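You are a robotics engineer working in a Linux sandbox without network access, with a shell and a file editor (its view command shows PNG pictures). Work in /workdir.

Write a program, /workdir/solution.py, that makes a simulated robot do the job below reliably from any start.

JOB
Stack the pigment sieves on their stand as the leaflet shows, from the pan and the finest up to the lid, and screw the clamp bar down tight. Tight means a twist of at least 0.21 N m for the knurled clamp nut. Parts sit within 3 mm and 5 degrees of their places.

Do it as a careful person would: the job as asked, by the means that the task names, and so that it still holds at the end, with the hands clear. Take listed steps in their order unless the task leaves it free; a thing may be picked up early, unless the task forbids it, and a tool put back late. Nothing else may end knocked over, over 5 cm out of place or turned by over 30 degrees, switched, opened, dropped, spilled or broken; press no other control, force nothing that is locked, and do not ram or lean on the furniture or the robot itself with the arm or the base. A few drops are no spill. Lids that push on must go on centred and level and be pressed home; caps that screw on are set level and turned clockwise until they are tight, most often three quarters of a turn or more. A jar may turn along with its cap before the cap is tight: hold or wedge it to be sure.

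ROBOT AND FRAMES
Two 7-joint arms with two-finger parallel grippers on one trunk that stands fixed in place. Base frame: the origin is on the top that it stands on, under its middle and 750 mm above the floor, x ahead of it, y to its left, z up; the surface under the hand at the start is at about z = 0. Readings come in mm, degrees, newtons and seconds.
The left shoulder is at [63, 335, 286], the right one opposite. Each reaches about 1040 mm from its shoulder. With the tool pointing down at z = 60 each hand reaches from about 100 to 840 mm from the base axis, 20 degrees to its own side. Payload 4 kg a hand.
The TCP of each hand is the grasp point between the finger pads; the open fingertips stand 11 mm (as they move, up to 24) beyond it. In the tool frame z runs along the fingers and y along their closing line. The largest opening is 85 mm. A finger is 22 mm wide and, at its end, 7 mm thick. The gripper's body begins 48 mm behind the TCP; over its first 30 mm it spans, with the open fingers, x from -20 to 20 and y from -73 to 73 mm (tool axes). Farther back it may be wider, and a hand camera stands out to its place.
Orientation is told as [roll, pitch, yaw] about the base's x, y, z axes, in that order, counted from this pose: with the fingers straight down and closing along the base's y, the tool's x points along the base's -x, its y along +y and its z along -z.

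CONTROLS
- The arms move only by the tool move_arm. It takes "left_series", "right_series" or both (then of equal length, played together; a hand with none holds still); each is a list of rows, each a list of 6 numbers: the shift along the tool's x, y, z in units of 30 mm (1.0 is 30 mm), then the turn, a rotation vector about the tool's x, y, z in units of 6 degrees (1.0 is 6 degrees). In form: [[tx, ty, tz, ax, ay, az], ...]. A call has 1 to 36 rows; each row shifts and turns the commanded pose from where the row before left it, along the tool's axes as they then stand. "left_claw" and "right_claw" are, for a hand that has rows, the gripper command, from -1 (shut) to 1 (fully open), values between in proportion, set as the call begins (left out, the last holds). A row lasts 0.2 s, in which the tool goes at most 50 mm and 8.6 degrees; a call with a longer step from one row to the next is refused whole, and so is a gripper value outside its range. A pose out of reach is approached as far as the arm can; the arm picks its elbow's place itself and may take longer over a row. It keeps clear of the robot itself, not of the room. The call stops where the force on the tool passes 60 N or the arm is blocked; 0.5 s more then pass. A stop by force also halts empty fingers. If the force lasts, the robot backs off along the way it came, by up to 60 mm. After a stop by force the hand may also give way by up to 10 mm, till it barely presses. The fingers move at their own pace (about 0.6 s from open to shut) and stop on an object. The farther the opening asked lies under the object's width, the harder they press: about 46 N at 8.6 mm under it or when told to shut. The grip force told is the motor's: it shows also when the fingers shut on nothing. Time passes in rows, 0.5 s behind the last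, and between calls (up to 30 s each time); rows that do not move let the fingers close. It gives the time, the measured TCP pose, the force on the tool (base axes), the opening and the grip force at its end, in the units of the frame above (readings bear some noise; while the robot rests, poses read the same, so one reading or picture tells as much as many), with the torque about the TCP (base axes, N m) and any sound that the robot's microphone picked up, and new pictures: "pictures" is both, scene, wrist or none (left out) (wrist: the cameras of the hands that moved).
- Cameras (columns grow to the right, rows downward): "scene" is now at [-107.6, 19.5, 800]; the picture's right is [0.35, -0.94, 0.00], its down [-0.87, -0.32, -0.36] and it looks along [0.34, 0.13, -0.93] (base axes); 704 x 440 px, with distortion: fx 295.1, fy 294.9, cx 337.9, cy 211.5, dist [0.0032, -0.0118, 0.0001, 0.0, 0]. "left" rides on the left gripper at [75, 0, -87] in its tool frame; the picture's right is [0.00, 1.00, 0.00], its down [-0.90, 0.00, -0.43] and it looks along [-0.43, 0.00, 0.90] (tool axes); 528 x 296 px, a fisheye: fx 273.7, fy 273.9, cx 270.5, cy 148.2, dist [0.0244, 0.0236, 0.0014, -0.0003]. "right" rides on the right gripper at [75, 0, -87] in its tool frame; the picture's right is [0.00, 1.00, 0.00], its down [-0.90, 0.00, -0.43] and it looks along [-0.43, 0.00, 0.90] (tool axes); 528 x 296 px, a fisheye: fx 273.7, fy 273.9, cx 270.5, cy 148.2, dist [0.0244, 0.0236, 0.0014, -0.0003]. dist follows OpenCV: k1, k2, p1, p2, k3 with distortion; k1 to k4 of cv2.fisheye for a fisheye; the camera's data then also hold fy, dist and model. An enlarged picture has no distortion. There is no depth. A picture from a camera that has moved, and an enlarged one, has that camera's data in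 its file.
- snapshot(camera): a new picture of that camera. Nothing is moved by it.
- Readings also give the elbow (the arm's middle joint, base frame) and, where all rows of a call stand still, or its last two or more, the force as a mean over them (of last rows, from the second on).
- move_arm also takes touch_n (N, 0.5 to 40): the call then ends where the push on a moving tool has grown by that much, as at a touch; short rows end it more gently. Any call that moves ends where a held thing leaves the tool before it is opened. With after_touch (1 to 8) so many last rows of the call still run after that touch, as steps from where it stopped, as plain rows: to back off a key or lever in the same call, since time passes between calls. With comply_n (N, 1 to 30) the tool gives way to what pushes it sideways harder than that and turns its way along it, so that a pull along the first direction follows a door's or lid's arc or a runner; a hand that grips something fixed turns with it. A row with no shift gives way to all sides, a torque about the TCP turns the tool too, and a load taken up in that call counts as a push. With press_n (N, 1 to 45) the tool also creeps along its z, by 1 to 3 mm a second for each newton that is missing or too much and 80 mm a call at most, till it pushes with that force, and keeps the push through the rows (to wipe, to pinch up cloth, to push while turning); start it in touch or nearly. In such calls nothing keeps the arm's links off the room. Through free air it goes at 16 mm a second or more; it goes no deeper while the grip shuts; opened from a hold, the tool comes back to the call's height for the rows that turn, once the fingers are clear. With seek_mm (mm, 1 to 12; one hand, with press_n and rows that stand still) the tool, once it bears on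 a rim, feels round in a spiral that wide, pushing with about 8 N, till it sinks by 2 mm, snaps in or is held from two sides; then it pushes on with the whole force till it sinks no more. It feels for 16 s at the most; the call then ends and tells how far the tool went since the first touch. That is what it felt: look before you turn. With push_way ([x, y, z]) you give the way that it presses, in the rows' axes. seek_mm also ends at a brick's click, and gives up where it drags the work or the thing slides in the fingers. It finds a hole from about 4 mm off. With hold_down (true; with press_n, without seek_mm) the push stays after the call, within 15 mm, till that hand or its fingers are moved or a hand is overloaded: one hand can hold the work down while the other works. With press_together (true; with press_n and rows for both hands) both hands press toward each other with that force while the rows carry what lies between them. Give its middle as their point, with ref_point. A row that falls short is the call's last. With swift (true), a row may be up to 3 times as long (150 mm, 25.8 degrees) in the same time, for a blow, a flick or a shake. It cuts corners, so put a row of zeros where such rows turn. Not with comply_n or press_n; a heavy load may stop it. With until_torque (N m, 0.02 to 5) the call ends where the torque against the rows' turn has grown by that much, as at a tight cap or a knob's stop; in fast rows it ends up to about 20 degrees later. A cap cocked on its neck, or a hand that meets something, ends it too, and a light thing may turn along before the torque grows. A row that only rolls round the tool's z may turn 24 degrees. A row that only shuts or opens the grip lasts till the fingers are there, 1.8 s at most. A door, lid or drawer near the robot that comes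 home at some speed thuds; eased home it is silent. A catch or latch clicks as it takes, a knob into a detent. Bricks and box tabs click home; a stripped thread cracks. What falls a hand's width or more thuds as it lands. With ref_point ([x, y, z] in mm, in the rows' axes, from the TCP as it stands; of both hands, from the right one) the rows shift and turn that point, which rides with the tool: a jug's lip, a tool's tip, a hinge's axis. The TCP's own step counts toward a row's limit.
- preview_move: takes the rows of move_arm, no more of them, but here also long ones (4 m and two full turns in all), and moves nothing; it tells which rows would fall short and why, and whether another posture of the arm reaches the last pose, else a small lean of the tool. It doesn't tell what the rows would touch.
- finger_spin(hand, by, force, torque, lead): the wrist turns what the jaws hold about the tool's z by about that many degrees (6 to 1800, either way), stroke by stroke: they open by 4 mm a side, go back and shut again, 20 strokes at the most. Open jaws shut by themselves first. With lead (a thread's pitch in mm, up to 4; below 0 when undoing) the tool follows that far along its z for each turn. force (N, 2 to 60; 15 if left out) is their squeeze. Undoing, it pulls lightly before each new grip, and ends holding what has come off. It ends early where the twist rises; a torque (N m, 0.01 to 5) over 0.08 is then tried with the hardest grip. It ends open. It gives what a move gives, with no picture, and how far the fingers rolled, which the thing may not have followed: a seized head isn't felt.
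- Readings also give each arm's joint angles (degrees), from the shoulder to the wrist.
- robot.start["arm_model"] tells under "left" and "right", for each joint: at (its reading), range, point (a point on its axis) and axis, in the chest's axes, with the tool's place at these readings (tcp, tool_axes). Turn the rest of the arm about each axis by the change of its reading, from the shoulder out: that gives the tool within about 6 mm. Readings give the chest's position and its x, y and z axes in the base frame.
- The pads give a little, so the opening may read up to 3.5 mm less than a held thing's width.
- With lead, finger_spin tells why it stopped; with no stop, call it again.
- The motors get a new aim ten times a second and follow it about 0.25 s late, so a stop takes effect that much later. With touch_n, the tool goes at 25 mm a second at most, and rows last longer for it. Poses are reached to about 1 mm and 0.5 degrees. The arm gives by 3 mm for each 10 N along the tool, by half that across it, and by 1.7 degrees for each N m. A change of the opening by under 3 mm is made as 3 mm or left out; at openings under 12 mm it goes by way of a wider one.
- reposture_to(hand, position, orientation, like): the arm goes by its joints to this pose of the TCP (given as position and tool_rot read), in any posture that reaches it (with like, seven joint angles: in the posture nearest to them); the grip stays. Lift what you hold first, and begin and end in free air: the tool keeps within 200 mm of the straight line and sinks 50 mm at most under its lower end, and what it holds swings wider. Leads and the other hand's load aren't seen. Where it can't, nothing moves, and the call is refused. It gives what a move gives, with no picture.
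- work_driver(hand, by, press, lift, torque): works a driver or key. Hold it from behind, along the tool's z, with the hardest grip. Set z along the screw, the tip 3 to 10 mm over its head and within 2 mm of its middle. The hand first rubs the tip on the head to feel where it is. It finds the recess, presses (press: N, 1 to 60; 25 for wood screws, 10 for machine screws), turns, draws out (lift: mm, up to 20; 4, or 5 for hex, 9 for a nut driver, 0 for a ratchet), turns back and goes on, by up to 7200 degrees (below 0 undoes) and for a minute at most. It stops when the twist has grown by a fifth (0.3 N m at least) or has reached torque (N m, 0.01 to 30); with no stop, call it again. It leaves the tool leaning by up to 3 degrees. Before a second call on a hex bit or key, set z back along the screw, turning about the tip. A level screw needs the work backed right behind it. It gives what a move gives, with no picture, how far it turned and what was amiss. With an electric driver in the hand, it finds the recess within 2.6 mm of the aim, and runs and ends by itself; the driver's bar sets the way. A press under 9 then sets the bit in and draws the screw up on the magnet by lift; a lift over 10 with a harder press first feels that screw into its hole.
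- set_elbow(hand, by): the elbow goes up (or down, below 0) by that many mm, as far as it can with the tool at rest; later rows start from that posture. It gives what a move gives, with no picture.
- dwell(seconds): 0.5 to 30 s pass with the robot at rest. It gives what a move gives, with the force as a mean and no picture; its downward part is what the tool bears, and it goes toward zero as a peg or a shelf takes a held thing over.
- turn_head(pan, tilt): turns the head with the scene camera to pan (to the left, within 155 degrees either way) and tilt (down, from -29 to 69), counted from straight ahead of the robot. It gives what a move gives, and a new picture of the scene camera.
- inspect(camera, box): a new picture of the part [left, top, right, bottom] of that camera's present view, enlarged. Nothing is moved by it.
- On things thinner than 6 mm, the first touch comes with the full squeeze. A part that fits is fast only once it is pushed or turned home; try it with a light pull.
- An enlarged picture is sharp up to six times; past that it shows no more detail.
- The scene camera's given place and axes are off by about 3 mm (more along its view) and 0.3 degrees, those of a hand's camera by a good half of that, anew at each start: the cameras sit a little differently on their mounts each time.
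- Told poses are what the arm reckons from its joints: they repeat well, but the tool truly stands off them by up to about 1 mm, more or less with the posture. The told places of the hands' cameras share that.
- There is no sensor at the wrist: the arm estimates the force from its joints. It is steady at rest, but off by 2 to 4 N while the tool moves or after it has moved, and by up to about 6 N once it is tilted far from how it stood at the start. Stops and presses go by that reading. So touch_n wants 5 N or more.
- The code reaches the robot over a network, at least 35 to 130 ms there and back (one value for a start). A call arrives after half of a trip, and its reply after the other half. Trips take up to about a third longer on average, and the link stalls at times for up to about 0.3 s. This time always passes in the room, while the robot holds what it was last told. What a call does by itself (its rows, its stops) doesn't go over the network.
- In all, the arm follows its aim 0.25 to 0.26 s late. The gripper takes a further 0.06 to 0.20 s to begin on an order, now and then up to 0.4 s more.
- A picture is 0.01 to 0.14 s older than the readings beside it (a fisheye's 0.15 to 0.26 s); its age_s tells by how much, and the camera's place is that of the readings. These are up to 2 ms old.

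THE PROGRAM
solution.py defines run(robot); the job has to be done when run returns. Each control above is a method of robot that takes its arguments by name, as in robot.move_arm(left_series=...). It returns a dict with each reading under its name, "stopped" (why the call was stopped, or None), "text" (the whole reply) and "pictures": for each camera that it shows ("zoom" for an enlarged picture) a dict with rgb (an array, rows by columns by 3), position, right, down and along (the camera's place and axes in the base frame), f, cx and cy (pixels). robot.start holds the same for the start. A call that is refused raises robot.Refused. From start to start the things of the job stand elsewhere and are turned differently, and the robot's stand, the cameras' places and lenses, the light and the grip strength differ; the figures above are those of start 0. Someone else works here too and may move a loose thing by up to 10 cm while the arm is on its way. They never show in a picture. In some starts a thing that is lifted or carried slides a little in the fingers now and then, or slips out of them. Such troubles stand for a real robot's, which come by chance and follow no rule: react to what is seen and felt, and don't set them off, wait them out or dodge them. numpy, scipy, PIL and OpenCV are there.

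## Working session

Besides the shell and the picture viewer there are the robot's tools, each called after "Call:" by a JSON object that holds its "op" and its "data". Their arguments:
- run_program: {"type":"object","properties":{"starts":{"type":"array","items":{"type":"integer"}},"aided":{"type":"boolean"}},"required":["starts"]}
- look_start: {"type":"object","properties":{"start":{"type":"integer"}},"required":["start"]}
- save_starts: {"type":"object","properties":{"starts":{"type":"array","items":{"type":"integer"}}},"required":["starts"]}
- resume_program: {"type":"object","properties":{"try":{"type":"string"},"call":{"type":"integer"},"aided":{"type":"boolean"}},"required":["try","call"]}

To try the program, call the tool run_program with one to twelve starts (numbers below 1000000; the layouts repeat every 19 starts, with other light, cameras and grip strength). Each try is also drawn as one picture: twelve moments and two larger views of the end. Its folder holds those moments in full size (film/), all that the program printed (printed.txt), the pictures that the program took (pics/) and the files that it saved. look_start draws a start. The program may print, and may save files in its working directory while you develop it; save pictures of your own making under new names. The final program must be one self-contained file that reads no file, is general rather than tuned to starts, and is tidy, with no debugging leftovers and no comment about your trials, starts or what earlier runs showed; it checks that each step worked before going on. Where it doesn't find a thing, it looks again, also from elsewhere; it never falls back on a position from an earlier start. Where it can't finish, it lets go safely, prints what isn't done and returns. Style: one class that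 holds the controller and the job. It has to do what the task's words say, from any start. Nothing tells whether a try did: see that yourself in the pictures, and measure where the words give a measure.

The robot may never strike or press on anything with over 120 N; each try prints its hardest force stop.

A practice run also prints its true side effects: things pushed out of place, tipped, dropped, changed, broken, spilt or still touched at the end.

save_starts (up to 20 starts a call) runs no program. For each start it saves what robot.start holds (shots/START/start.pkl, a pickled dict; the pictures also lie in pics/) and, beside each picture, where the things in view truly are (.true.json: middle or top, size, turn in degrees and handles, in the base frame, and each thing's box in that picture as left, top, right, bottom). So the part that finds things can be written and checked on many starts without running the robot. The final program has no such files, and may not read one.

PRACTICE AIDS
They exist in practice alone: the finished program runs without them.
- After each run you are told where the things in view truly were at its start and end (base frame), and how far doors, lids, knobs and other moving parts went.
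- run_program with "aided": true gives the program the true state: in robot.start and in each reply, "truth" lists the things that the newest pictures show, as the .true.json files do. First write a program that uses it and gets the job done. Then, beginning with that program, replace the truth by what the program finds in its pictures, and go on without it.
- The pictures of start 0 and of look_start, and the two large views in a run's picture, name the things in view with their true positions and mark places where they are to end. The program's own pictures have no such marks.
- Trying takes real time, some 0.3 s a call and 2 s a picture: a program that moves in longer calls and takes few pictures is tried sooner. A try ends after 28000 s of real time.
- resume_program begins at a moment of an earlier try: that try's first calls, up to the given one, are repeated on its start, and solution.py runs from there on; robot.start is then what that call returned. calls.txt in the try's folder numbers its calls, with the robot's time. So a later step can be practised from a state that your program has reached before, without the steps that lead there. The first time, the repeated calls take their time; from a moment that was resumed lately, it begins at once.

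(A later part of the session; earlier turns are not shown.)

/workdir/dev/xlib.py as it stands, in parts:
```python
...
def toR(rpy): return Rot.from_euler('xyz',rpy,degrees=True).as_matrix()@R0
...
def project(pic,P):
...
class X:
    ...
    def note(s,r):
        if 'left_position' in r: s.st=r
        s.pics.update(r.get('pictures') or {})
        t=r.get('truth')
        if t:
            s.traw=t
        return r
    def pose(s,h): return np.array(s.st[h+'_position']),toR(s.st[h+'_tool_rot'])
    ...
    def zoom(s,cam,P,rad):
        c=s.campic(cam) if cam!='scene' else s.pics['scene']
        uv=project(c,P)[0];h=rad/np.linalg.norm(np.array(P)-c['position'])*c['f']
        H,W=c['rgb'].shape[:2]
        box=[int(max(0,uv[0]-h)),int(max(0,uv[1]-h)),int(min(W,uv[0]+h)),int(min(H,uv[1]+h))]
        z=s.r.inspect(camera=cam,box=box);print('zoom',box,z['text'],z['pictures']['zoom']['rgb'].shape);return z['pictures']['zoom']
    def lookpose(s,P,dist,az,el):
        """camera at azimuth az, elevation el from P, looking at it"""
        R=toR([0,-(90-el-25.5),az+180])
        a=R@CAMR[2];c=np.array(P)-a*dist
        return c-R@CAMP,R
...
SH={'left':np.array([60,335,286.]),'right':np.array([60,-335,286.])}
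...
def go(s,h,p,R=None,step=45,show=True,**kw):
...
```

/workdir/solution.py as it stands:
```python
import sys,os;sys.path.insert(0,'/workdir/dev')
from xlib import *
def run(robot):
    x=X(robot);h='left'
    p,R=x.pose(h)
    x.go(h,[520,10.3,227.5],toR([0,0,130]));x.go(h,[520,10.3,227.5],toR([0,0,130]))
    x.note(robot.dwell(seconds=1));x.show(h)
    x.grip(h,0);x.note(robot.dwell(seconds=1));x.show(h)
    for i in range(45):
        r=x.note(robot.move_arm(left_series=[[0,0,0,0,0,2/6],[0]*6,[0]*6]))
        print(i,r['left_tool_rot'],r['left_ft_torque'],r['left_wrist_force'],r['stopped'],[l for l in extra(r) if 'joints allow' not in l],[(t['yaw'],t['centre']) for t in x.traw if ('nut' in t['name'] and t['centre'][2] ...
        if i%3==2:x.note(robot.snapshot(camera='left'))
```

```bash
cd /workdir; cat > dev/collect.py <<'EOF'
import sys,os;sys.path.insert(0,'/workdir/dev')
from xlib import *
def run(robot):
    x=X(robot);log=[]
    truth={}
    def upd():
        for i,t in enumerate(x.traw): pass
    def keep(tag,pic,hand=None,**kw):
        log.append(dict(tag=tag,pic=pic,hand=hand,tool=x.pose(hand) if hand else None,gap=x.st[hand+'_finger_gap'] if hand else None,truth=x.traw,**kw))
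    park={'left':[400,340,400],'right':[400,-340,400]}
    for h in park:
        p,R=x.pose(h);x.go(h,[p[0],p[1],400],R,show=False)
    for h in park: x.go(h,park[h],toR([0,0,180]),show=False)
    r=x.note(robot.turn_head(pan=0,tilt=58));keep('scene',r['pictures']['scene']);sc=r['pictures']['scene'];T=list(x.traw)
    S=[t for t in T if t['name']=='sieve stand'][0]['centre']
    for s in (1,-1):
        c=np.array([[S[0]+a,S[1]+s*b,20] for a in (-230,230) for b in (-30,440)]);uv=project(sc,c)
        box=[int(v) for v in np.r_[uv.min(0),uv.max(0)]]
        z=robot.inspect(camera='scene',box=box);print(z['text']);keep('scenezoom',z['pictures']['zoom'])
    def settle(h): x.note(robot.move_arm(**{h+'_series':[[0]*6]}))
    for h,sg in (('left',1),('right',-1)):
        for yaw in (180,180-sg*100,180+sg*60):
            x.go(h,[S[0],S[1],280],toR([0,0,yaw]),show=False);settle(h)
            keep('calib',x.zoom(h,[S[0],S[1],150],105),h)
        x.go(h,[S[0]-30,S[1]+sg*200,380],toR([0,15,180]),show=False);settle(h)
        keep('top',x.note(robot.snapshot(camera=h))['pictures'][h],h)
        for t in T:
            c=np.array(t['centre'])
            if c[2]>40 or 'board' in t['name'] or (c[1]-S[1])*sg<=0: continue
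            if not(t['tilt']>0 or 'sieve' not in t['name'] or 'lid' in t['name'] or 'orange' in t['name']):continue
            near=np.hypot(c[0]-S[0],c[1]-S[1])<190
            D=350 if near else 220
            az=np.degrees(np.arctan2(c[1]-SH[h][1],c[0]-SH[h][0]))
            for el in (64.5,50,40):
                p,R=x.lookpose(c,D,az,el)
                if np.linalg.norm(p-309*R[:,2]-SH[h])>275:break
            q,Rq=x.pose(h)
            x.go(h,[q[0],q[1],max(q[2],280)],Rq,show=False);x.go(h,[p[0],p[1],290],R,show=False);x.go(h,p,R,show=False);settle(h)
            keep('hover',x.zoom(h,c,110),h,thing=t)
            if t['tilt']>0 or 'pan' in t['name'] or 'nut' in t['name']:
                keep('close',x.zoom(h,c,max(t['size'])*.5+16),h,thing=t)
        q,Rq=x.pose(h);x.go(h,[q[0],q[1],max(q[2],290)],Rq,show=False);x.go(h,park[h],toR([0,0,180]),show=False)
    pickle.dump(dict(log=log,truth=T,end=x.traw),open('log.pkl','wb'))
EOF
cp dev/collect.py solution.py
```

```text
(no output)
```

Call:
{"op": "run_program", "data": {"starts": [19,20,21,22,23,24,25,26,27,28], "aided": true}}

```text
start 19: the program crashed; ended at 14 s after 5 calls; force stops 0; side effects: none; picture: runs/010_start19/film.png
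truly, at the start (base frame, mm): steel pan middle [440.0, -171.0, 27.0], turned -32.0 degrees; blue test sieve middle [299.0, 348.0, 25.0], turned 178.0 degrees; green test sieve middle [478.0, -305.0, 25.0], turned 174.0 degrees; yellow test sieve middle [333.0, 192.0, 25.0], turned 13.0 degrees; orange test sieve middle [259.0, -199.0, 25.0], turned -46.0 degrees; red test sieve middle [446.0, 295.0, 25.0], turned 177.0 degrees; sieve lid middle [234.0, 247.0, 22.0], turned -26.0 degrees; clamp bar middle [187.0, 92.0, 15.0], turned 140.0 degrees; knurled clamp nut middle [186.0, -254.0, 12.0], turned 93.0 degrees; knurled clamp nut middle [249.0, -306.0, 18.0], turned 135.0 degrees; pigment sieves leaflet middle [657.0, 17.0, 133.0], turned -103.0 degrees; sieve stand middle [330.0, 50.0, 110.0], turned -90.0 degrees; pigment sieves work board middle [345.0, 50.0, 5.0], turned -90.0 degrees
truly, at the end (base frame, mm): steel pan middle [440.0, -171.0, 27.0], turned -32.0 degrees; blue test sieve middle [299.0, 348.0, 25.0], turned 178.0 degrees; green test sieve middle [478.0, -305.0, 25.0], turned 174.0 degrees; yellow test sieve middle [333.0, 192.0, 25.0], turned 13.0 degrees; orange test sieve middle [259.0, -199.0, 25.0], turned -46.0 degrees; red test sieve middle [446.0, 295.0, 25.0], turned 177.0 degrees; sieve lid middle [234.0, 247.0, 22.0], turned -26.0 degrees; clamp bar middle [187.0, 92.0, 15.0], turned 140.0 degrees; knurled clamp nut middle [186.0, -254.0, 12.0], turned 93.0 degrees; knurled clamp nut middle [249.0, -306.0, 18.0], turned 135.0 degrees
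Traceback (most recent call last):
  File "solution.py", line 15, in run
    S=[t for t in T if t['name']=='sieve stand'][0]['centre']
      ~~~~~~~~~~~~~~~~~~~~~~~~~~~~~~~~~~~~~~~~~~^^^
IndexError: list index out of range

start 20: the program crashed; ended at 15 s after 5 calls; force stops 0; side effects: none; picture: runs/010_start20/film.png
truly, at the start (base frame, mm): steel pan middle [441.0, -119.0, 27.0], turned -50.0 degrees; blue test sieve middle [222.0, 236.0, 25.0], turned 108.0 degrees; green test sieve middle [205.0, -256.0, 25.0], turned 8.0 degrees; yellow test sieve middle [451.0, 45.0, 25.0], turned 102.0 degrees; orange test sieve middle [506.0, -373.0, 21.0], turned -177.0 degrees; red test sieve middle [209.0, 76.0, 25.0], turned -36.0 degrees; sieve lid middle [309.0, 309.0, 22.0], turned -1.0 degrees; clamp bar middle [206.0, -129.0, 17.0], turned -63.0 degrees; knurled clamp nut middle [373.0, -389.0, 18.0], turned -116.0 degrees; knurled clamp nut middle [361.0, -303.0, 18.0], turned -29.0 degrees; pigment sieves leaflet middle [652.0, 12.0, 133.0], turned -100.0 degrees; sieve stand middle [330.0, -50.0, 110.0], turned -90.0 degrees; pigment sieves work board middle [345.0, -50.0, 5.0], turned -90.0 degrees; wet room sliding door middle [559.0, -873.0, 311.0], slid to 1060.0 (shut 0.0, open 1060.0)
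truly, at the end (base frame, mm): steel pan middle [441.0, -119.0, 27.0], turned -50.0 degrees; blue test sieve middle [222.0, 236.0, 25.0], turned 108.0 degrees; green test sieve middle [205.0, -256.0, 25.0], turned 8.0 degrees; yellow test sieve middle [451.0, 45.0, 25.0], turned 102.0 degrees; orange test sieve middle [506.0, -373.0, 21.0], turned -177.0 degrees; red test sieve middle [209.0, 76.0, 25.0], turned -36.0 degrees; sieve lid middle [309.0, 309.0, 22.0], turned -1.0 degrees; clamp bar middle [206.0, -129.0, 17.0], turned -63.0 degrees; knurled clamp nut middle [373.0, -389.0, 18.0], turned -116.0 degrees; knurled clamp nut middle [361.0, -303.0, 18.0], turned -29.0 degrees
truly, parts that move: wet room sliding door slides from 0 (shut) to 1060 (open) mm: 1060 at the start, 1060 to 1060 on the way, 1060 at the end
Traceback (most recent call last):
  File "solution.py", line 15, in run
    S=[t for t in T if t['name']=='sieve stand'][0]['centre']
      ~~~~~~~~~~~~~~~~~~~~~~~~~~~~~~~~~~~~~~~~~~^^^
IndexError: list index out of range

start 21: the program crashed; ended at 14 s after 5 calls; force stops 0; side effects: none; picture: runs/010_start21/film.png
truly, at the start (base frame, mm): steel pan middle [387.0, 191.0, 27.0], turned 138.0 degrees; blue test sieve middle [599.0, -251.0, 25.0], turned 1.0 degrees; green test sieve middle [413.0, 343.0, 25.0], turned 39.0 degrees; yellow test sieve middle [397.0, 74.0, 25.0], turned -55.0 degrees; orange test sieve middle [663.0, -91.0, 22.0], turned 91.0 degrees; red test sieve middle [594.0, -180.0, 25.0], turned -82.0 degrees; sieve lid middle [509.0, -367.0, 20.0], turned -169.0 degrees; clamp bar middle [602.0, 1.0, 17.0], turned -89.0 degrees; knurled clamp nut middle [494.0, 353.0, 18.0],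 turned -162.0 degrees; knurled clamp nut middle [596.0, 274.0, 18.0], turned -126.0 degrees; sieve stand middle [520.0, 0.0, 110.0], turned 90.0 degrees; pigment sieves work board middle [505.0, 0.0, 5.0], turned 90.0 degrees; pigment sieves leaflet middle [198.0, -54.0, 133.0], turned 88.0 degrees
truly, at the end (base frame, mm): steel pan middle [387.0, 191.0, 27.0], turned 138.0 degrees; blue test sieve middle [599.0, -251.0, 25.0], turned 1.0 degrees; green test sieve middle [413.0, 343.0, 25.0], turned 39.0 degrees; yellow test sieve middle [397.0, 74.0, 25.0], turned -55.0 degrees; orange test sieve middle [663.0, -91.0, 22.0], turned 91.0 degrees; red test sieve middle [594.0, -180.0, 25.0], turned -82.0 degrees; sieve lid middle [509.0, -367.0, 20.0], turned -169.0 degrees; clamp bar middle [602.0, 1.0, 17.0], turned -89.0 degrees; knurled clamp nut middle [494.0, 353.0, 18.0], turned -162.0 degrees; knurled clamp nut middle [596.0, 274.0, 18.0], turned -126.0 degrees
Traceback (most recent call last):
  File "solution.py", line 15, in run
    S=[t for t in T if t['name']=='sieve stand'][0]['centre']
      ~~~~~~~~~~~~~~~~~~~~~~~~~~~~~~~~~~~~~~~~~~^^^
IndexError: list index out of range

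start 22: the program ran to its end; ended at 92 s after 70 calls; force stops 0; side effects: none; picture: runs/010_start22/film.png
truly, at the start (base frame, mm): steel pan middle [361.0, 8.0, 27.0], turned -97.0 degrees; blue test sieve middle [231.0, 469.0, 25.0], turned 72.0 degrees; green test sieve middle [321.0, -121.0, 25.0], turned 30.0 degrees; yellow test sieve middle [444.0, 248.0, 25.0], turned 10.0 degrees; orange test sieve middle [210.0, -31.0, 25.0], turned -149.0 degrees; red test sieve middle [364.0, 499.0, 25.0], turned -81.0 degrees; sieve lid middle [182.0, 307.0, 18.0], turned 70.0 degrees; clamp bar middle [185.0, 116.0, 15.0], turned -10.0 degrees; knurled clamp nut middle [419.0, -225.0, 7.0], turned -63.0 degrees; knurled clamp nut middle [184.0, -100.0, 10.0], turned -12.0 degrees; pigment sieves leaflet middle [638.0, 167.0, 133.0], turned -95.0 degrees; sieve stand middle [330.0, 150.0, 110.0], turned -90.0 degrees; pigment sieves work board middle [345.0, 150.0, 5.0], turned -90.0 degrees
truly, at the end (base frame, mm): steel pan middle [361.0, 8.0, 27.0], turned -97.0 degrees; blue test sieve middle [231.0, 469.0, 25.0], turned 72.0 degrees; green test sieve middle [321.0, -121.0, 25.0], turned 30.0 degrees; yellow test sieve middle [444.0, 248.0, 25.0], turned 10.0 degrees; orange test sieve middle [210.0, -31.0, 25.0], turned -149.0 degrees; red test sieve middle [364.0, 499.0, 25.0], turned -81.0 degrees; sieve lid middle [182.0, 307.0, 18.0], turned 70.0 degrees; clamp bar middle [185.0, 116.0, 15.0], turned -10.0 degrees; knurled clamp nut middle [419.0, -225.0, 7.0], turned -63.0 degrees; knurled clamp nut middle [184.0, -100.0, 10.0], turned -12.0 degrees; wet room sliding door middle [559.0, -673.0, 311.0], slid to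 1060.0 (shut 0.0, open 1060.0); sieve stand middle [330.0, 150.0, 110.0], turned -90.0 degrees; pigment sieves leaflet middle [638.0, 167.0, 133.0], turned -95.0 degrees; pigment sieves work board middle [345.0, 150.0, 5.0], turned -90.0 degrees
truly, parts that move: wet room sliding door slides from 0 (shut) to 1060 (open) mm: 1060 at the start, 1060 to 1060 on the way, 1060 at the end
3.24 times; it has an f, cx and cy of its own
3.22 times; it has an f, cx and cy of its own
zoom [146, 0, 397, 242] 1.78 times; it has an f, cx and cy of its own (528, 528, 3)
zoom [145, 0, 395, 242] 1.79 times; it has an f, cx and cy of its own (528, 528, 3)
zoom [145, 0, 394, 241] 1.80 times; it has an f, cx and cy of its own (528, 528, 3)
zoom [133, 11, 407, 285] 1.63 times; it has an f, cx and cy of its own (528, 528, 3)
zoom [217, 95, 323, 201] 4.87 times; it has an f, cx and cy of its own (528, 528, 3)
zoom [145, 0, 395, 242] 1.79 times; it has an f, cx and cy of its own (528, 528, 3)
zoom [146, 0, 396, 242] 1.79 times; it has an f, cx and cy of its own (528, 528, 3)
zoom [145, 0, 395, 242] 1.79 times; it has an f, cx and cy of its own (528, 528, 3)
zoom [184, 63, 356, 235] 2.88 times; it has an f, cx and cy of its own (528, 528, 3)
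zoom [237, 115, 304, 183] 7.20 times; it has an f, cx and cy of its own (528, 528, 3)
zoom [134, 11, 407, 284] 1.64 times; it has an f, cx and cy of its own (528, 528, 3)
zoom [183, 61, 355, 233] 2.88 times; it has an f, cx and cy of its own (528, 528, 3)
zoom [197, 75, 341, 219] 3.51 times; it has an f, cx and cy of its own (528, 528, 3)
zoom [132, 10, 406, 284] 1.63 times; it has an f, cx and cy of its own (528, 528, 3)
zoom [232, 110, 306, 184] 7.05 times; it has an f, cx and cy of its own (528, 528, 3)
zoom [135, 10, 409, 284] 1.63 times; it has an f, cx and cy of its own (528, 528, 3)
zoom [234, 110, 309, 185] 6.96 times; it has an f, cx and cy of its own (528, 528, 3)

start 23: the program crashed; ended at 15 s after 5 calls; force stops 0; side effects: none; picture: runs/010_start23/film.png
truly, at the start (base frame, mm): steel pan middle [354.0, -88.0, 27.0], turned 51.0 degrees; blue test sieve middle [183.0, 298.0, 21.0], turned 52.0 degrees; green test sieve middle [296.0, -192.0, 25.0], turned -36.0 degrees; yellow test sieve middle [454.0, 47.0, 25.0], turned -109.0 degrees; orange test sieve middle [291.0, -306.0, 25.0], turned 58.0 degrees; red test sieve middle [297.0, 206.0, 25.0], turned 38.0 degrees; sieve lid middle [186.0, 208.0, 19.0], turned 138.0 degrees; clamp bar middle [183.0, -9.0, 15.0], turned -55.0 degrees; knurled clamp nut middle [381.0, -183.0, 18.0], turned -70.0 degrees; knurled clamp nut middle [207.0, -277.0, 18.0], turned -36.0 degrees; pigment sieves leaflet middle [657.0, 36.0, 133.0], turned -77.0 degrees; sieve stand middle [330.0, 50.0, 110.0], turned -90.0 degrees; pigment sieves work board middle [345.0, 50.0, 5.0], turned -90.0 degrees; wet room sliding door middle [559.0, -773.0, 311.0], slid to 1060.0 (shut 0.0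, open 1060.0)
truly, at the end (base frame, mm): steel pan middle [354.0, -88.0, 27.0], turned 51.0 degrees; blue test sieve middle [183.0, 298.0, 21.0], turned 52.0 degrees; green test sieve middle [296.0, -192.0, 25.0], turned -36.0 degrees; yellow test sieve middle [454.0, 47.0, 25.0], turned -109.0 degrees; orange test sieve middle [291.0, -306.0, 25.0], turned 58.0 degrees; red test sieve middle [297.0, 206.0, 25.0], turned 38.0 degrees; sieve lid middle [186.0, 208.0, 19.0], turned 138.0 degrees; clamp bar middle [183.0, -9.0, 15.0], turned -55.0 degrees; knurled clamp nut middle [381.0, -183.0, 18.0], turned -70.0 degrees; knurled clamp nut middle [207.0, -277.0, 18.0], turned -36.0 degrees
truly, parts that move: wet room sliding door slides from 0 (shut) to 1060 (open) mm: 1060 at the start, 1060 to 1060 on the way, 1060 at the end
Traceback (most recent call last):
  File "solution.py", line 15, in run
    S=[t for t in T if t['name']=='sieve stand'][0]['centre']
      ~~~~~~~~~~~~~~~~~~~~~~~~~~~~~~~~~~~~~~~~~~^^^
IndexError: list index out of range

start 24: the program crashed; ended at 15 s after 5 calls; force stops 0; side effects: none; picture: runs/010_start24/film.png
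truly, at the start (base frame, mm): steel pan middle [398.0, 186.0, 27.0], turned -37.0 degrees; blue test sieve middle [560.0, -296.0, 25.0], turned 85.0 degrees; green test sieve middle [430.0, 369.0, 22.0], turned 97.0 degrees; yellow test sieve middle [492.0, -197.0, 25.0], turned -36.0 degrees; orange test sieve middle [598.0, 142.0, 25.0], turned -34.0 degrees; red test sieve middle [663.0, -144.0, 22.0], turned -14.0 degrees; sieve lid middle [376.0, -303.0, 22.0], turned 36.0 degrees; clamp bar middle [645.0, -9.0, 17.0], turned 96.0 degrees; knurled clamp nut middle [644.0, 240.0, 18.0], turned 54.0 degrees; knurled clamp nut middle [575.0, 368.0, 12.0], turned 103.0 degrees; pigment sieves leaflet middle [222.0, 8.0, 133.0], turned 85.0 degrees; sieve stand middle [520.0, 0.0, 110.0], turned 90.0 degrees; pigment sieves work board middle [505.0, 0.0, 5.0], turned 90.0 degrees
truly, at the end (base frame, mm): steel pan middle [398.0, 186.0, 27.0], turned -37.0 degrees; blue test sieve middle [560.0, -296.0, 25.0], turned 85.0 degrees; green test sieve middle [430.0, 369.0, 22.0], turned 97.0 degrees; yellow test sieve middle [492.0, -197.0, 25.0], turned -36.0 degrees; orange test sieve middle [598.0, 142.0, 25.0], turned -34.0 degrees; red test sieve middle [663.0, -144.0, 22.0], turned -14.0 degrees; sieve lid middle [376.0, -303.0, 22.0], turned 36.0 degrees; clamp bar middle [645.0, -9.0, 17.0], turned 96.0 degrees; knurled clamp nut middle [644.0, 240.0, 18.0], turned 54.0 degrees; knurled clamp nut middle [575.0, 368.0, 12.0], turned 103.0 degrees
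Traceback (most recent call last):
  File "solution.py", line 15, in run
    S=[t for t in T if t['name']=='sieve stand'][0]['centre']
      ~~~~~~~~~~~~~~~~~~~~~~~~~~~~~~~~~~~~~~~~~~^^^
IndexError: list index out of range

start 25: the program crashed; ended at 15 s after 5 calls; force stops 0; side effects: none; picture: runs/010_start25/film.png
truly, at the start (base frame, mm): steel pan middle [400.0, 67.0, 27.0], turned 129.0 degrees; blue test sieve middle [612.0, -257.0, 25.0], turned -119.0 degrees; green test sieve middle [634.0, 285.0, 25.0], turned -21.0 degrees; yellow test sieve middle [392.0, -116.0, 25.0], turned 67.0 degrees; orange test sieve middle [644.0, 14.0, 25.0], turned -61.0 degrees; red test sieve middle [426.0, -233.0, 25.0], turned -180.0 degrees; sieve lid middle [411.0, -333.0, 22.0], turned 58.0 degrees; clamp bar middle [670.0, 151.0, 13.0], turned -70.0 degrees; knurled clamp nut middle [526.0, 183.0, 18.0], turned -14.0 degrees; knurled clamp nut middle [440.0, 253.0, 18.0], turned 37.0 degrees; sieve stand middle [520.0, 0.0, 110.0], turned 90.0 degrees; pigment sieves work board middle [505.0, 0.0, 5.0], turned 90.0 degrees; pigment sieves leaflet middle [203.0, -15.0, 133.0], turned 87.0 degrees
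truly, at the end (base frame, mm): steel pan middle [400.0, 67.0, 27.0], turned 129.0 degrees; blue test sieve middle [612.0, -257.0, 25.0], turned -119.0 degrees; green test sieve middle [634.0, 285.0, 25.0], turned -21.0 degrees; yellow test sieve middle [392.0, -116.0, 25.0], turned 67.0 degrees; orange test sieve middle [644.0, 14.0, 25.0], turned -61.0 degrees; red test sieve middle [426.0, -233.0, 25.0], turned -180.0 degrees; sieve lid middle [411.0, -333.0, 22.0], turned 58.0 degrees; clamp bar middle [670.0, 151.0, 13.0], turned -70.0 degrees; knurled clamp nut middle [526.0, 183.0, 18.0], turned -14.0 degrees; knurled clamp nut middle [440.0, 253.0, 18.0], turned 37.0 degrees
Traceback (most recent call last):
  File "solution.py", line 15, in run
    S=[t for t in T if t['name']=='sieve stand'][0]['centre']
      ~~~~~~~~~~~~~~~~~~~~~~~~~~~~~~~~~~~~~~~~~~^^^
IndexError: list index out of range

start 26: the program ran to its end; ended at 98 s after 75 calls; force stops 0; side effects: none; picture: runs/010_start26/film.png
truly, at the start (base frame, mm): steel pan middle [434.0, 141.0, 27.0], turned 107.0 degrees; blue test sieve middle [298.0, 401.0, 25.0], turned -48.0 degrees; green test sieve middle [320.0, -216.0, 23.0], turned -96.0 degrees; yellow test sieve middle [457.0, 246.0, 25.0], turned -57.0 degrees; orange test sieve middle [409.0, -156.0, 25.0], turned -72.0 degrees; red test sieve middle [457.0, 378.0, 25.0], turned 146.0 degrees; sieve lid middle [240.0, 300.0, 22.0], turned -54.0 degrees; clamp bar middle [184.0, 174.0, 15.0], turned 11.0 degrees; knurled clamp nut middle [227.0, 34.0, 18.0], turned 80.0 degrees; knurled clamp nut middle [183.0, -115.0, 9.0], turned 152.0 degrees; sieve stand middle [330.0, 150.0, 110.0], turned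 -90.0 degrees; pigment sieves work board middle [345.0, 150.0, 5.0], turned -90.0 degrees; pigment sieves leaflet middle [647.0, 175.0, 133.0], turned -92.0 degrees
truly, at the end (base frame, mm): steel pan middle [434.0, 141.0, 27.0], turned 107.0 degrees; blue test sieve middle [298.0, 401.0, 25.0], turned -48.0 degrees; green test sieve middle [320.0, -216.0, 23.0], turned -96.0 degrees; yellow test sieve middle [457.0, 246.0, 25.0], turned -57.0 degrees; orange test sieve middle [409.0, -156.0, 25.0], turned -72.0 degrees; red test sieve middle [457.0, 378.0, 25.0], turned 146.0 degrees; sieve lid middle [240.0, 300.0, 22.0], turned -54.0 degrees; clamp bar middle [184.0, 174.0, 15.0], turned 11.0 degrees; knurled clamp nut middle [227.0, 34.0, 18.0], turned 80.0 degrees; knurled clamp nut middle [183.0, -115.0, 9.0], turned 152.0 degrees; wet room sliding door middle [560.0, -673.0, 311.0], slid to 1060.0 (shut 0.0, open 1060.0); sieve stand middle [330.0, 150.0, 110.0], turned -90.0 degrees; pigment sieves leaflet middle [647.0, 175.0, 133.0], turned -92.0 degrees; pigment sieves work board middle [345.0, 150.0, 5.0], turned -90.0 degrees
truly, parts that move: wet room sliding door slides from 0 (shut) to 1060 (open) mm: 1060 at the start, 1060 to 1060 on the way, 1060 at the end
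2.90 times; it has an f, cx and cy of its own
2.90 times; it has an f, cx and cy of its own
zoom [145, 0, 395, 242] 1.79 times; it has an f, cx and cy of its own (528, 528, 3)
zoom [146, 0, 395, 243] 1.80 times; it has an f, cx and cy of its own (528, 528, 3)
zoom [146, 0, 395, 241] 1.80 times; it has an f, cx and cy of its own (528, 528, 3)
zoom [184, 61, 356, 233] 2.88 times; it has an f, cx and cy of its own (528, 528, 3)
zoom [184, 62, 356, 234] 2.89 times; it has an f, cx and cy of its own (528, 528, 3)
zoom [198, 76, 342, 219] 3.51 times; it has an f, cx and cy of its own (528, 528, 3)
zoom [145, 0, 396, 243] 1.78 times; it has an f, cx and cy of its own (528, 528, 3)
zoom [145, 0, 395, 243] 1.79 times; it has an f, cx and cy of its own (528, 528, 3)
zoom [145, 0, 396, 242] 1.78 times; it has an f, cx and cy of its own (528, 528, 3)
zoom [184, 62, 357, 234] 2.87 times; it has an f, cx and cy of its own (528, 528, 3)
zoom [237, 114, 304, 182] 7.20 times; it has an f, cx and cy of its own (528, 528, 3)
zoom [133, 10, 407, 285] 1.63 times; it has an f, cx and cy of its own (528, 528, 3)
zoom [216, 94, 323, 201] 4.82 times; it has an f, cx and cy of its own (528, 528, 3)
zoom [132, 10, 406, 284] 1.63 times; it has an f, cx and cy of its own (528, 528, 3)
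zoom [185, 63, 357, 235] 2.88 times; it has an f, cx and cy of its own (528, 528, 3)
zoom [247, 125, 294, 172] 7.20 times; it has an f, cx and cy of its own (528, 528, 3)
zoom [133, 11, 408, 286] 1.63 times; it has an f, cx and cy of its own (528, 528, 3)
zoom [233, 111, 308, 186] 6.96 times; it has an f, cx and cy of its own (528, 528, 3)

start 27: the program ran to its end; ended at 97 s after 76 calls; force stops 0; side effects: none; picture: runs/010_start27/film.png
truly, at the start (base frame, mm): steel pan middle [442.0, -43.0, 27.0], turned 32.0 degrees; blue test sieve middle [185.0, 443.0, 21.0], turned 73.0 degrees; green test sieve middle [228.0, -167.0, 25.0], turned 48.0 degrees; yellow test sieve middle [440.0, 259.0, 25.0], turned -14.0 degrees; orange test sieve middle [467.0, -218.0, 22.0], turned -3.0 degrees; red test sieve middle [348.0, 436.0, 25.0], turned 39.0 degrees; sieve lid middle [197.0, 236.0, 22.0], turned 85.0 degrees; clamp bar middle [189.0, 55.0, 15.0], turned 67.0 degrees; knurled clamp nut middle [398.0, -124.0, 18.0], turned -23.0 degrees; knurled clamp nut middle [338.0, -190.0, 18.0], turned -166.0 degrees; sieve stand middle [330.0, 150.0, 110.0], turned -90.0 degrees; pigment sieves leaflet middle [656.0, 167.0, 133.0], turned -89.0 degrees; pigment sieves work board middle [345.0, 150.0, 5.0], turned -90.0 degrees; wet room sliding door middle [559.0, -673.0, 311.0], slid to 1060.0 (shut 0.0, open 1060.0)
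truly, at the end (base frame, mm): steel pan middle [442.0, -43.0, 27.0], turned 32.0 degrees; blue test sieve middle [185.0, 443.0, 21.0], turned 73.0 degrees; green test sieve middle [228.0, -167.0, 25.0], turned 48.0 degrees; yellow test sieve middle [440.0, 259.0, 25.0], turned -14.0 degrees; orange test sieve middle [467.0, -218.0, 22.0], turned -3.0 degrees; red test sieve middle [348.0, 436.0, 25.0], turned 39.0 degrees; sieve lid middle [197.0, 236.0, 22.0], turned 85.0 degrees; clamp bar middle [189.0, 55.0, 15.0], turned 67.0 degrees; knurled clamp nut middle [398.0, -124.0, 18.0], turned -23.0 degrees; knurled clamp nut middle [338.0, -190.0, 18.0], turned -166.0 degrees; wet room sliding door middle [559.0, -673.0, 311.0], slid to 1060.0 (shut 0.0, open 1060.0); sieve stand middle [330.0, 150.0, 110.0], turned -90.0 degrees; pigment sieves leaflet middle [656.0, 167.0, 133.0], turned -89.0 degrees; pigment sieves work board middle [345.0, 150.0, 5.0], turned -90.0 degrees
truly, parts that move: wet room sliding door slides from 0 (shut) to 1060 (open) mm: 1060 at the start, 1060 to 1060 on the way, 1060 at the end
2.65 times; it has an f, cx and cy of its own
2.66 times; it has an f, cx and cy of its own
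zoom [146, 0, 396, 243] 1.79 times; it has an f, cx and cy of its own (528, 528, 3)
zoom [146, 0, 396, 242] 1.79 times; it has an f, cx and cy of its own (528, 528, 3)
zoom [144, 0, 395, 242] 1.78 times; it has an f, cx and cy of its own (528, 528, 3)
zoom [134, 9, 409, 284] 1.62 times; it has an f, cx and cy of its own (528, 528, 3)
zoom [218, 93, 325, 200] 4.81 times; it has an f, cx and cy of its own (528, 528, 3)
zoom [184, 61, 356, 233] 2.88 times; it has an f, cx and cy of its own (528, 528, 3)
zoom [144, 0, 394, 241] 1.79 times; it has an f, cx and cy of its own (528, 528, 3)
zoom [146, 0, 396, 242] 1.79 times; it has an f, cx and cy of its own (528, 528, 3)
zoom [145, 0, 395, 240] 1.79 times; it has an f, cx and cy of its own (528, 528, 3)
zoom [133, 10, 406, 284] 1.63 times; it has an f, cx and cy of its own (528, 528, 3)
zoom [216, 94, 323, 200] 4.82 times; it has an f, cx and cy of its own (528, 528, 3)
zoom [133, 10, 408, 285] 1.62 times; it has an f, cx and cy of its own (528, 528, 3)
zoom [217, 94, 324, 201] 4.82 times; it has an f, cx and cy of its own (528, 528, 3)
zoom [185, 62, 357, 234] 2.89 times; it has an f, cx and cy of its own (528, 528, 3)
zoom [199, 76, 343, 219] 3.51 times; it has an f, cx and cy of its own (528, 528, 3)
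zoom [134, 11, 408, 284] 1.63 times; it has an f, cx and cy of its own (528, 528, 3)
zoom [234, 110, 308, 185] 6.96 times; it has an f, cx and cy of its own (528, 528, 3)
zoom [133, 8, 407, 282] 1.63 times; it has an f, cx and cy of its own (528, 528, 3)
zoom [233, 108, 308, 183] 6.95 times; it has an f, cx and cy of its own (528, 528, 3)

start 28: the program crashed; ended at 14 s after 5 calls; force stops 0; side effects: none; picture: runs/010_start28/film.png
truly, at the start (base frame, mm): steel pan middle [398.0, 106.0, 27.0], turned 6.0 degrees; blue test sieve middle [610.0, -305.0, 25.0], turned -103.0 degrees; green test sieve middle [666.0, 304.0, 21.0], turned 147.0 degrees; yellow test sieve middle [444.0, -129.0, 25.0], turned 11.0 degrees; orange test sieve middle [663.0, 97.0, 22.0], turned 152.0 degrees; red test sieve middle [519.0, -295.0, 25.0], turned -111.0 degrees; sieve lid middle [618.0, -202.0, 22.0], turned -121.0 degrees; clamp bar middle [648.0, -41.0, 17.0], turned 116.0 degrees; knurled clamp nut middle [630.0, 178.0, 18.0], turned -106.0 degrees; knurled clamp nut middle [340.0, 271.0, 14.0], turned -85.0 degrees; sieve stand middle [520.0, 0.0, 110.0], turned 90.0 degrees; pigment sieves work board middle [505.0, 0.0, 5.0], turned 90.0 degrees; pigment sieves leaflet middle [195.0, 40.0, 133.0], turned 90.0 degrees
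truly, at the end (base frame, mm): steel pan middle [398.0, 106.0, 27.0], turned 6.0 degrees; blue test sieve middle [610.0, -305.0, 25.0], turned -103.0 degrees; green test sieve middle [666.0, 304.0, 21.0], turned 147.0 degrees; yellow test sieve middle [444.0, -129.0, 25.0], turned 11.0 degrees; orange test sieve middle [663.0, 97.0, 22.0], turned 152.0 degrees; red test sieve middle [519.0, -295.0, 25.0], turned -111.0 degrees; sieve lid middle [618.0, -202.0, 22.0], turned -121.0 degrees; clamp bar middle [648.0, -41.0, 17.0], turned 116.0 degrees; knurled clamp nut middle [630.0, 178.0, 18.0], turned -106.0 degrees; knurled clamp nut middle [340.0, 271.0, 14.0], turned -85.0 degrees
Traceback (most recent call last):
  File "solution.py", line 15, in run
    S=[t for t in T if t['name']=='sieve stand'][0]['centre']
      ~~~~~~~~~~~~~~~~~~~~~~~~~~~~~~~~~~~~~~~~~~^^^
IndexError: list index out of range
```

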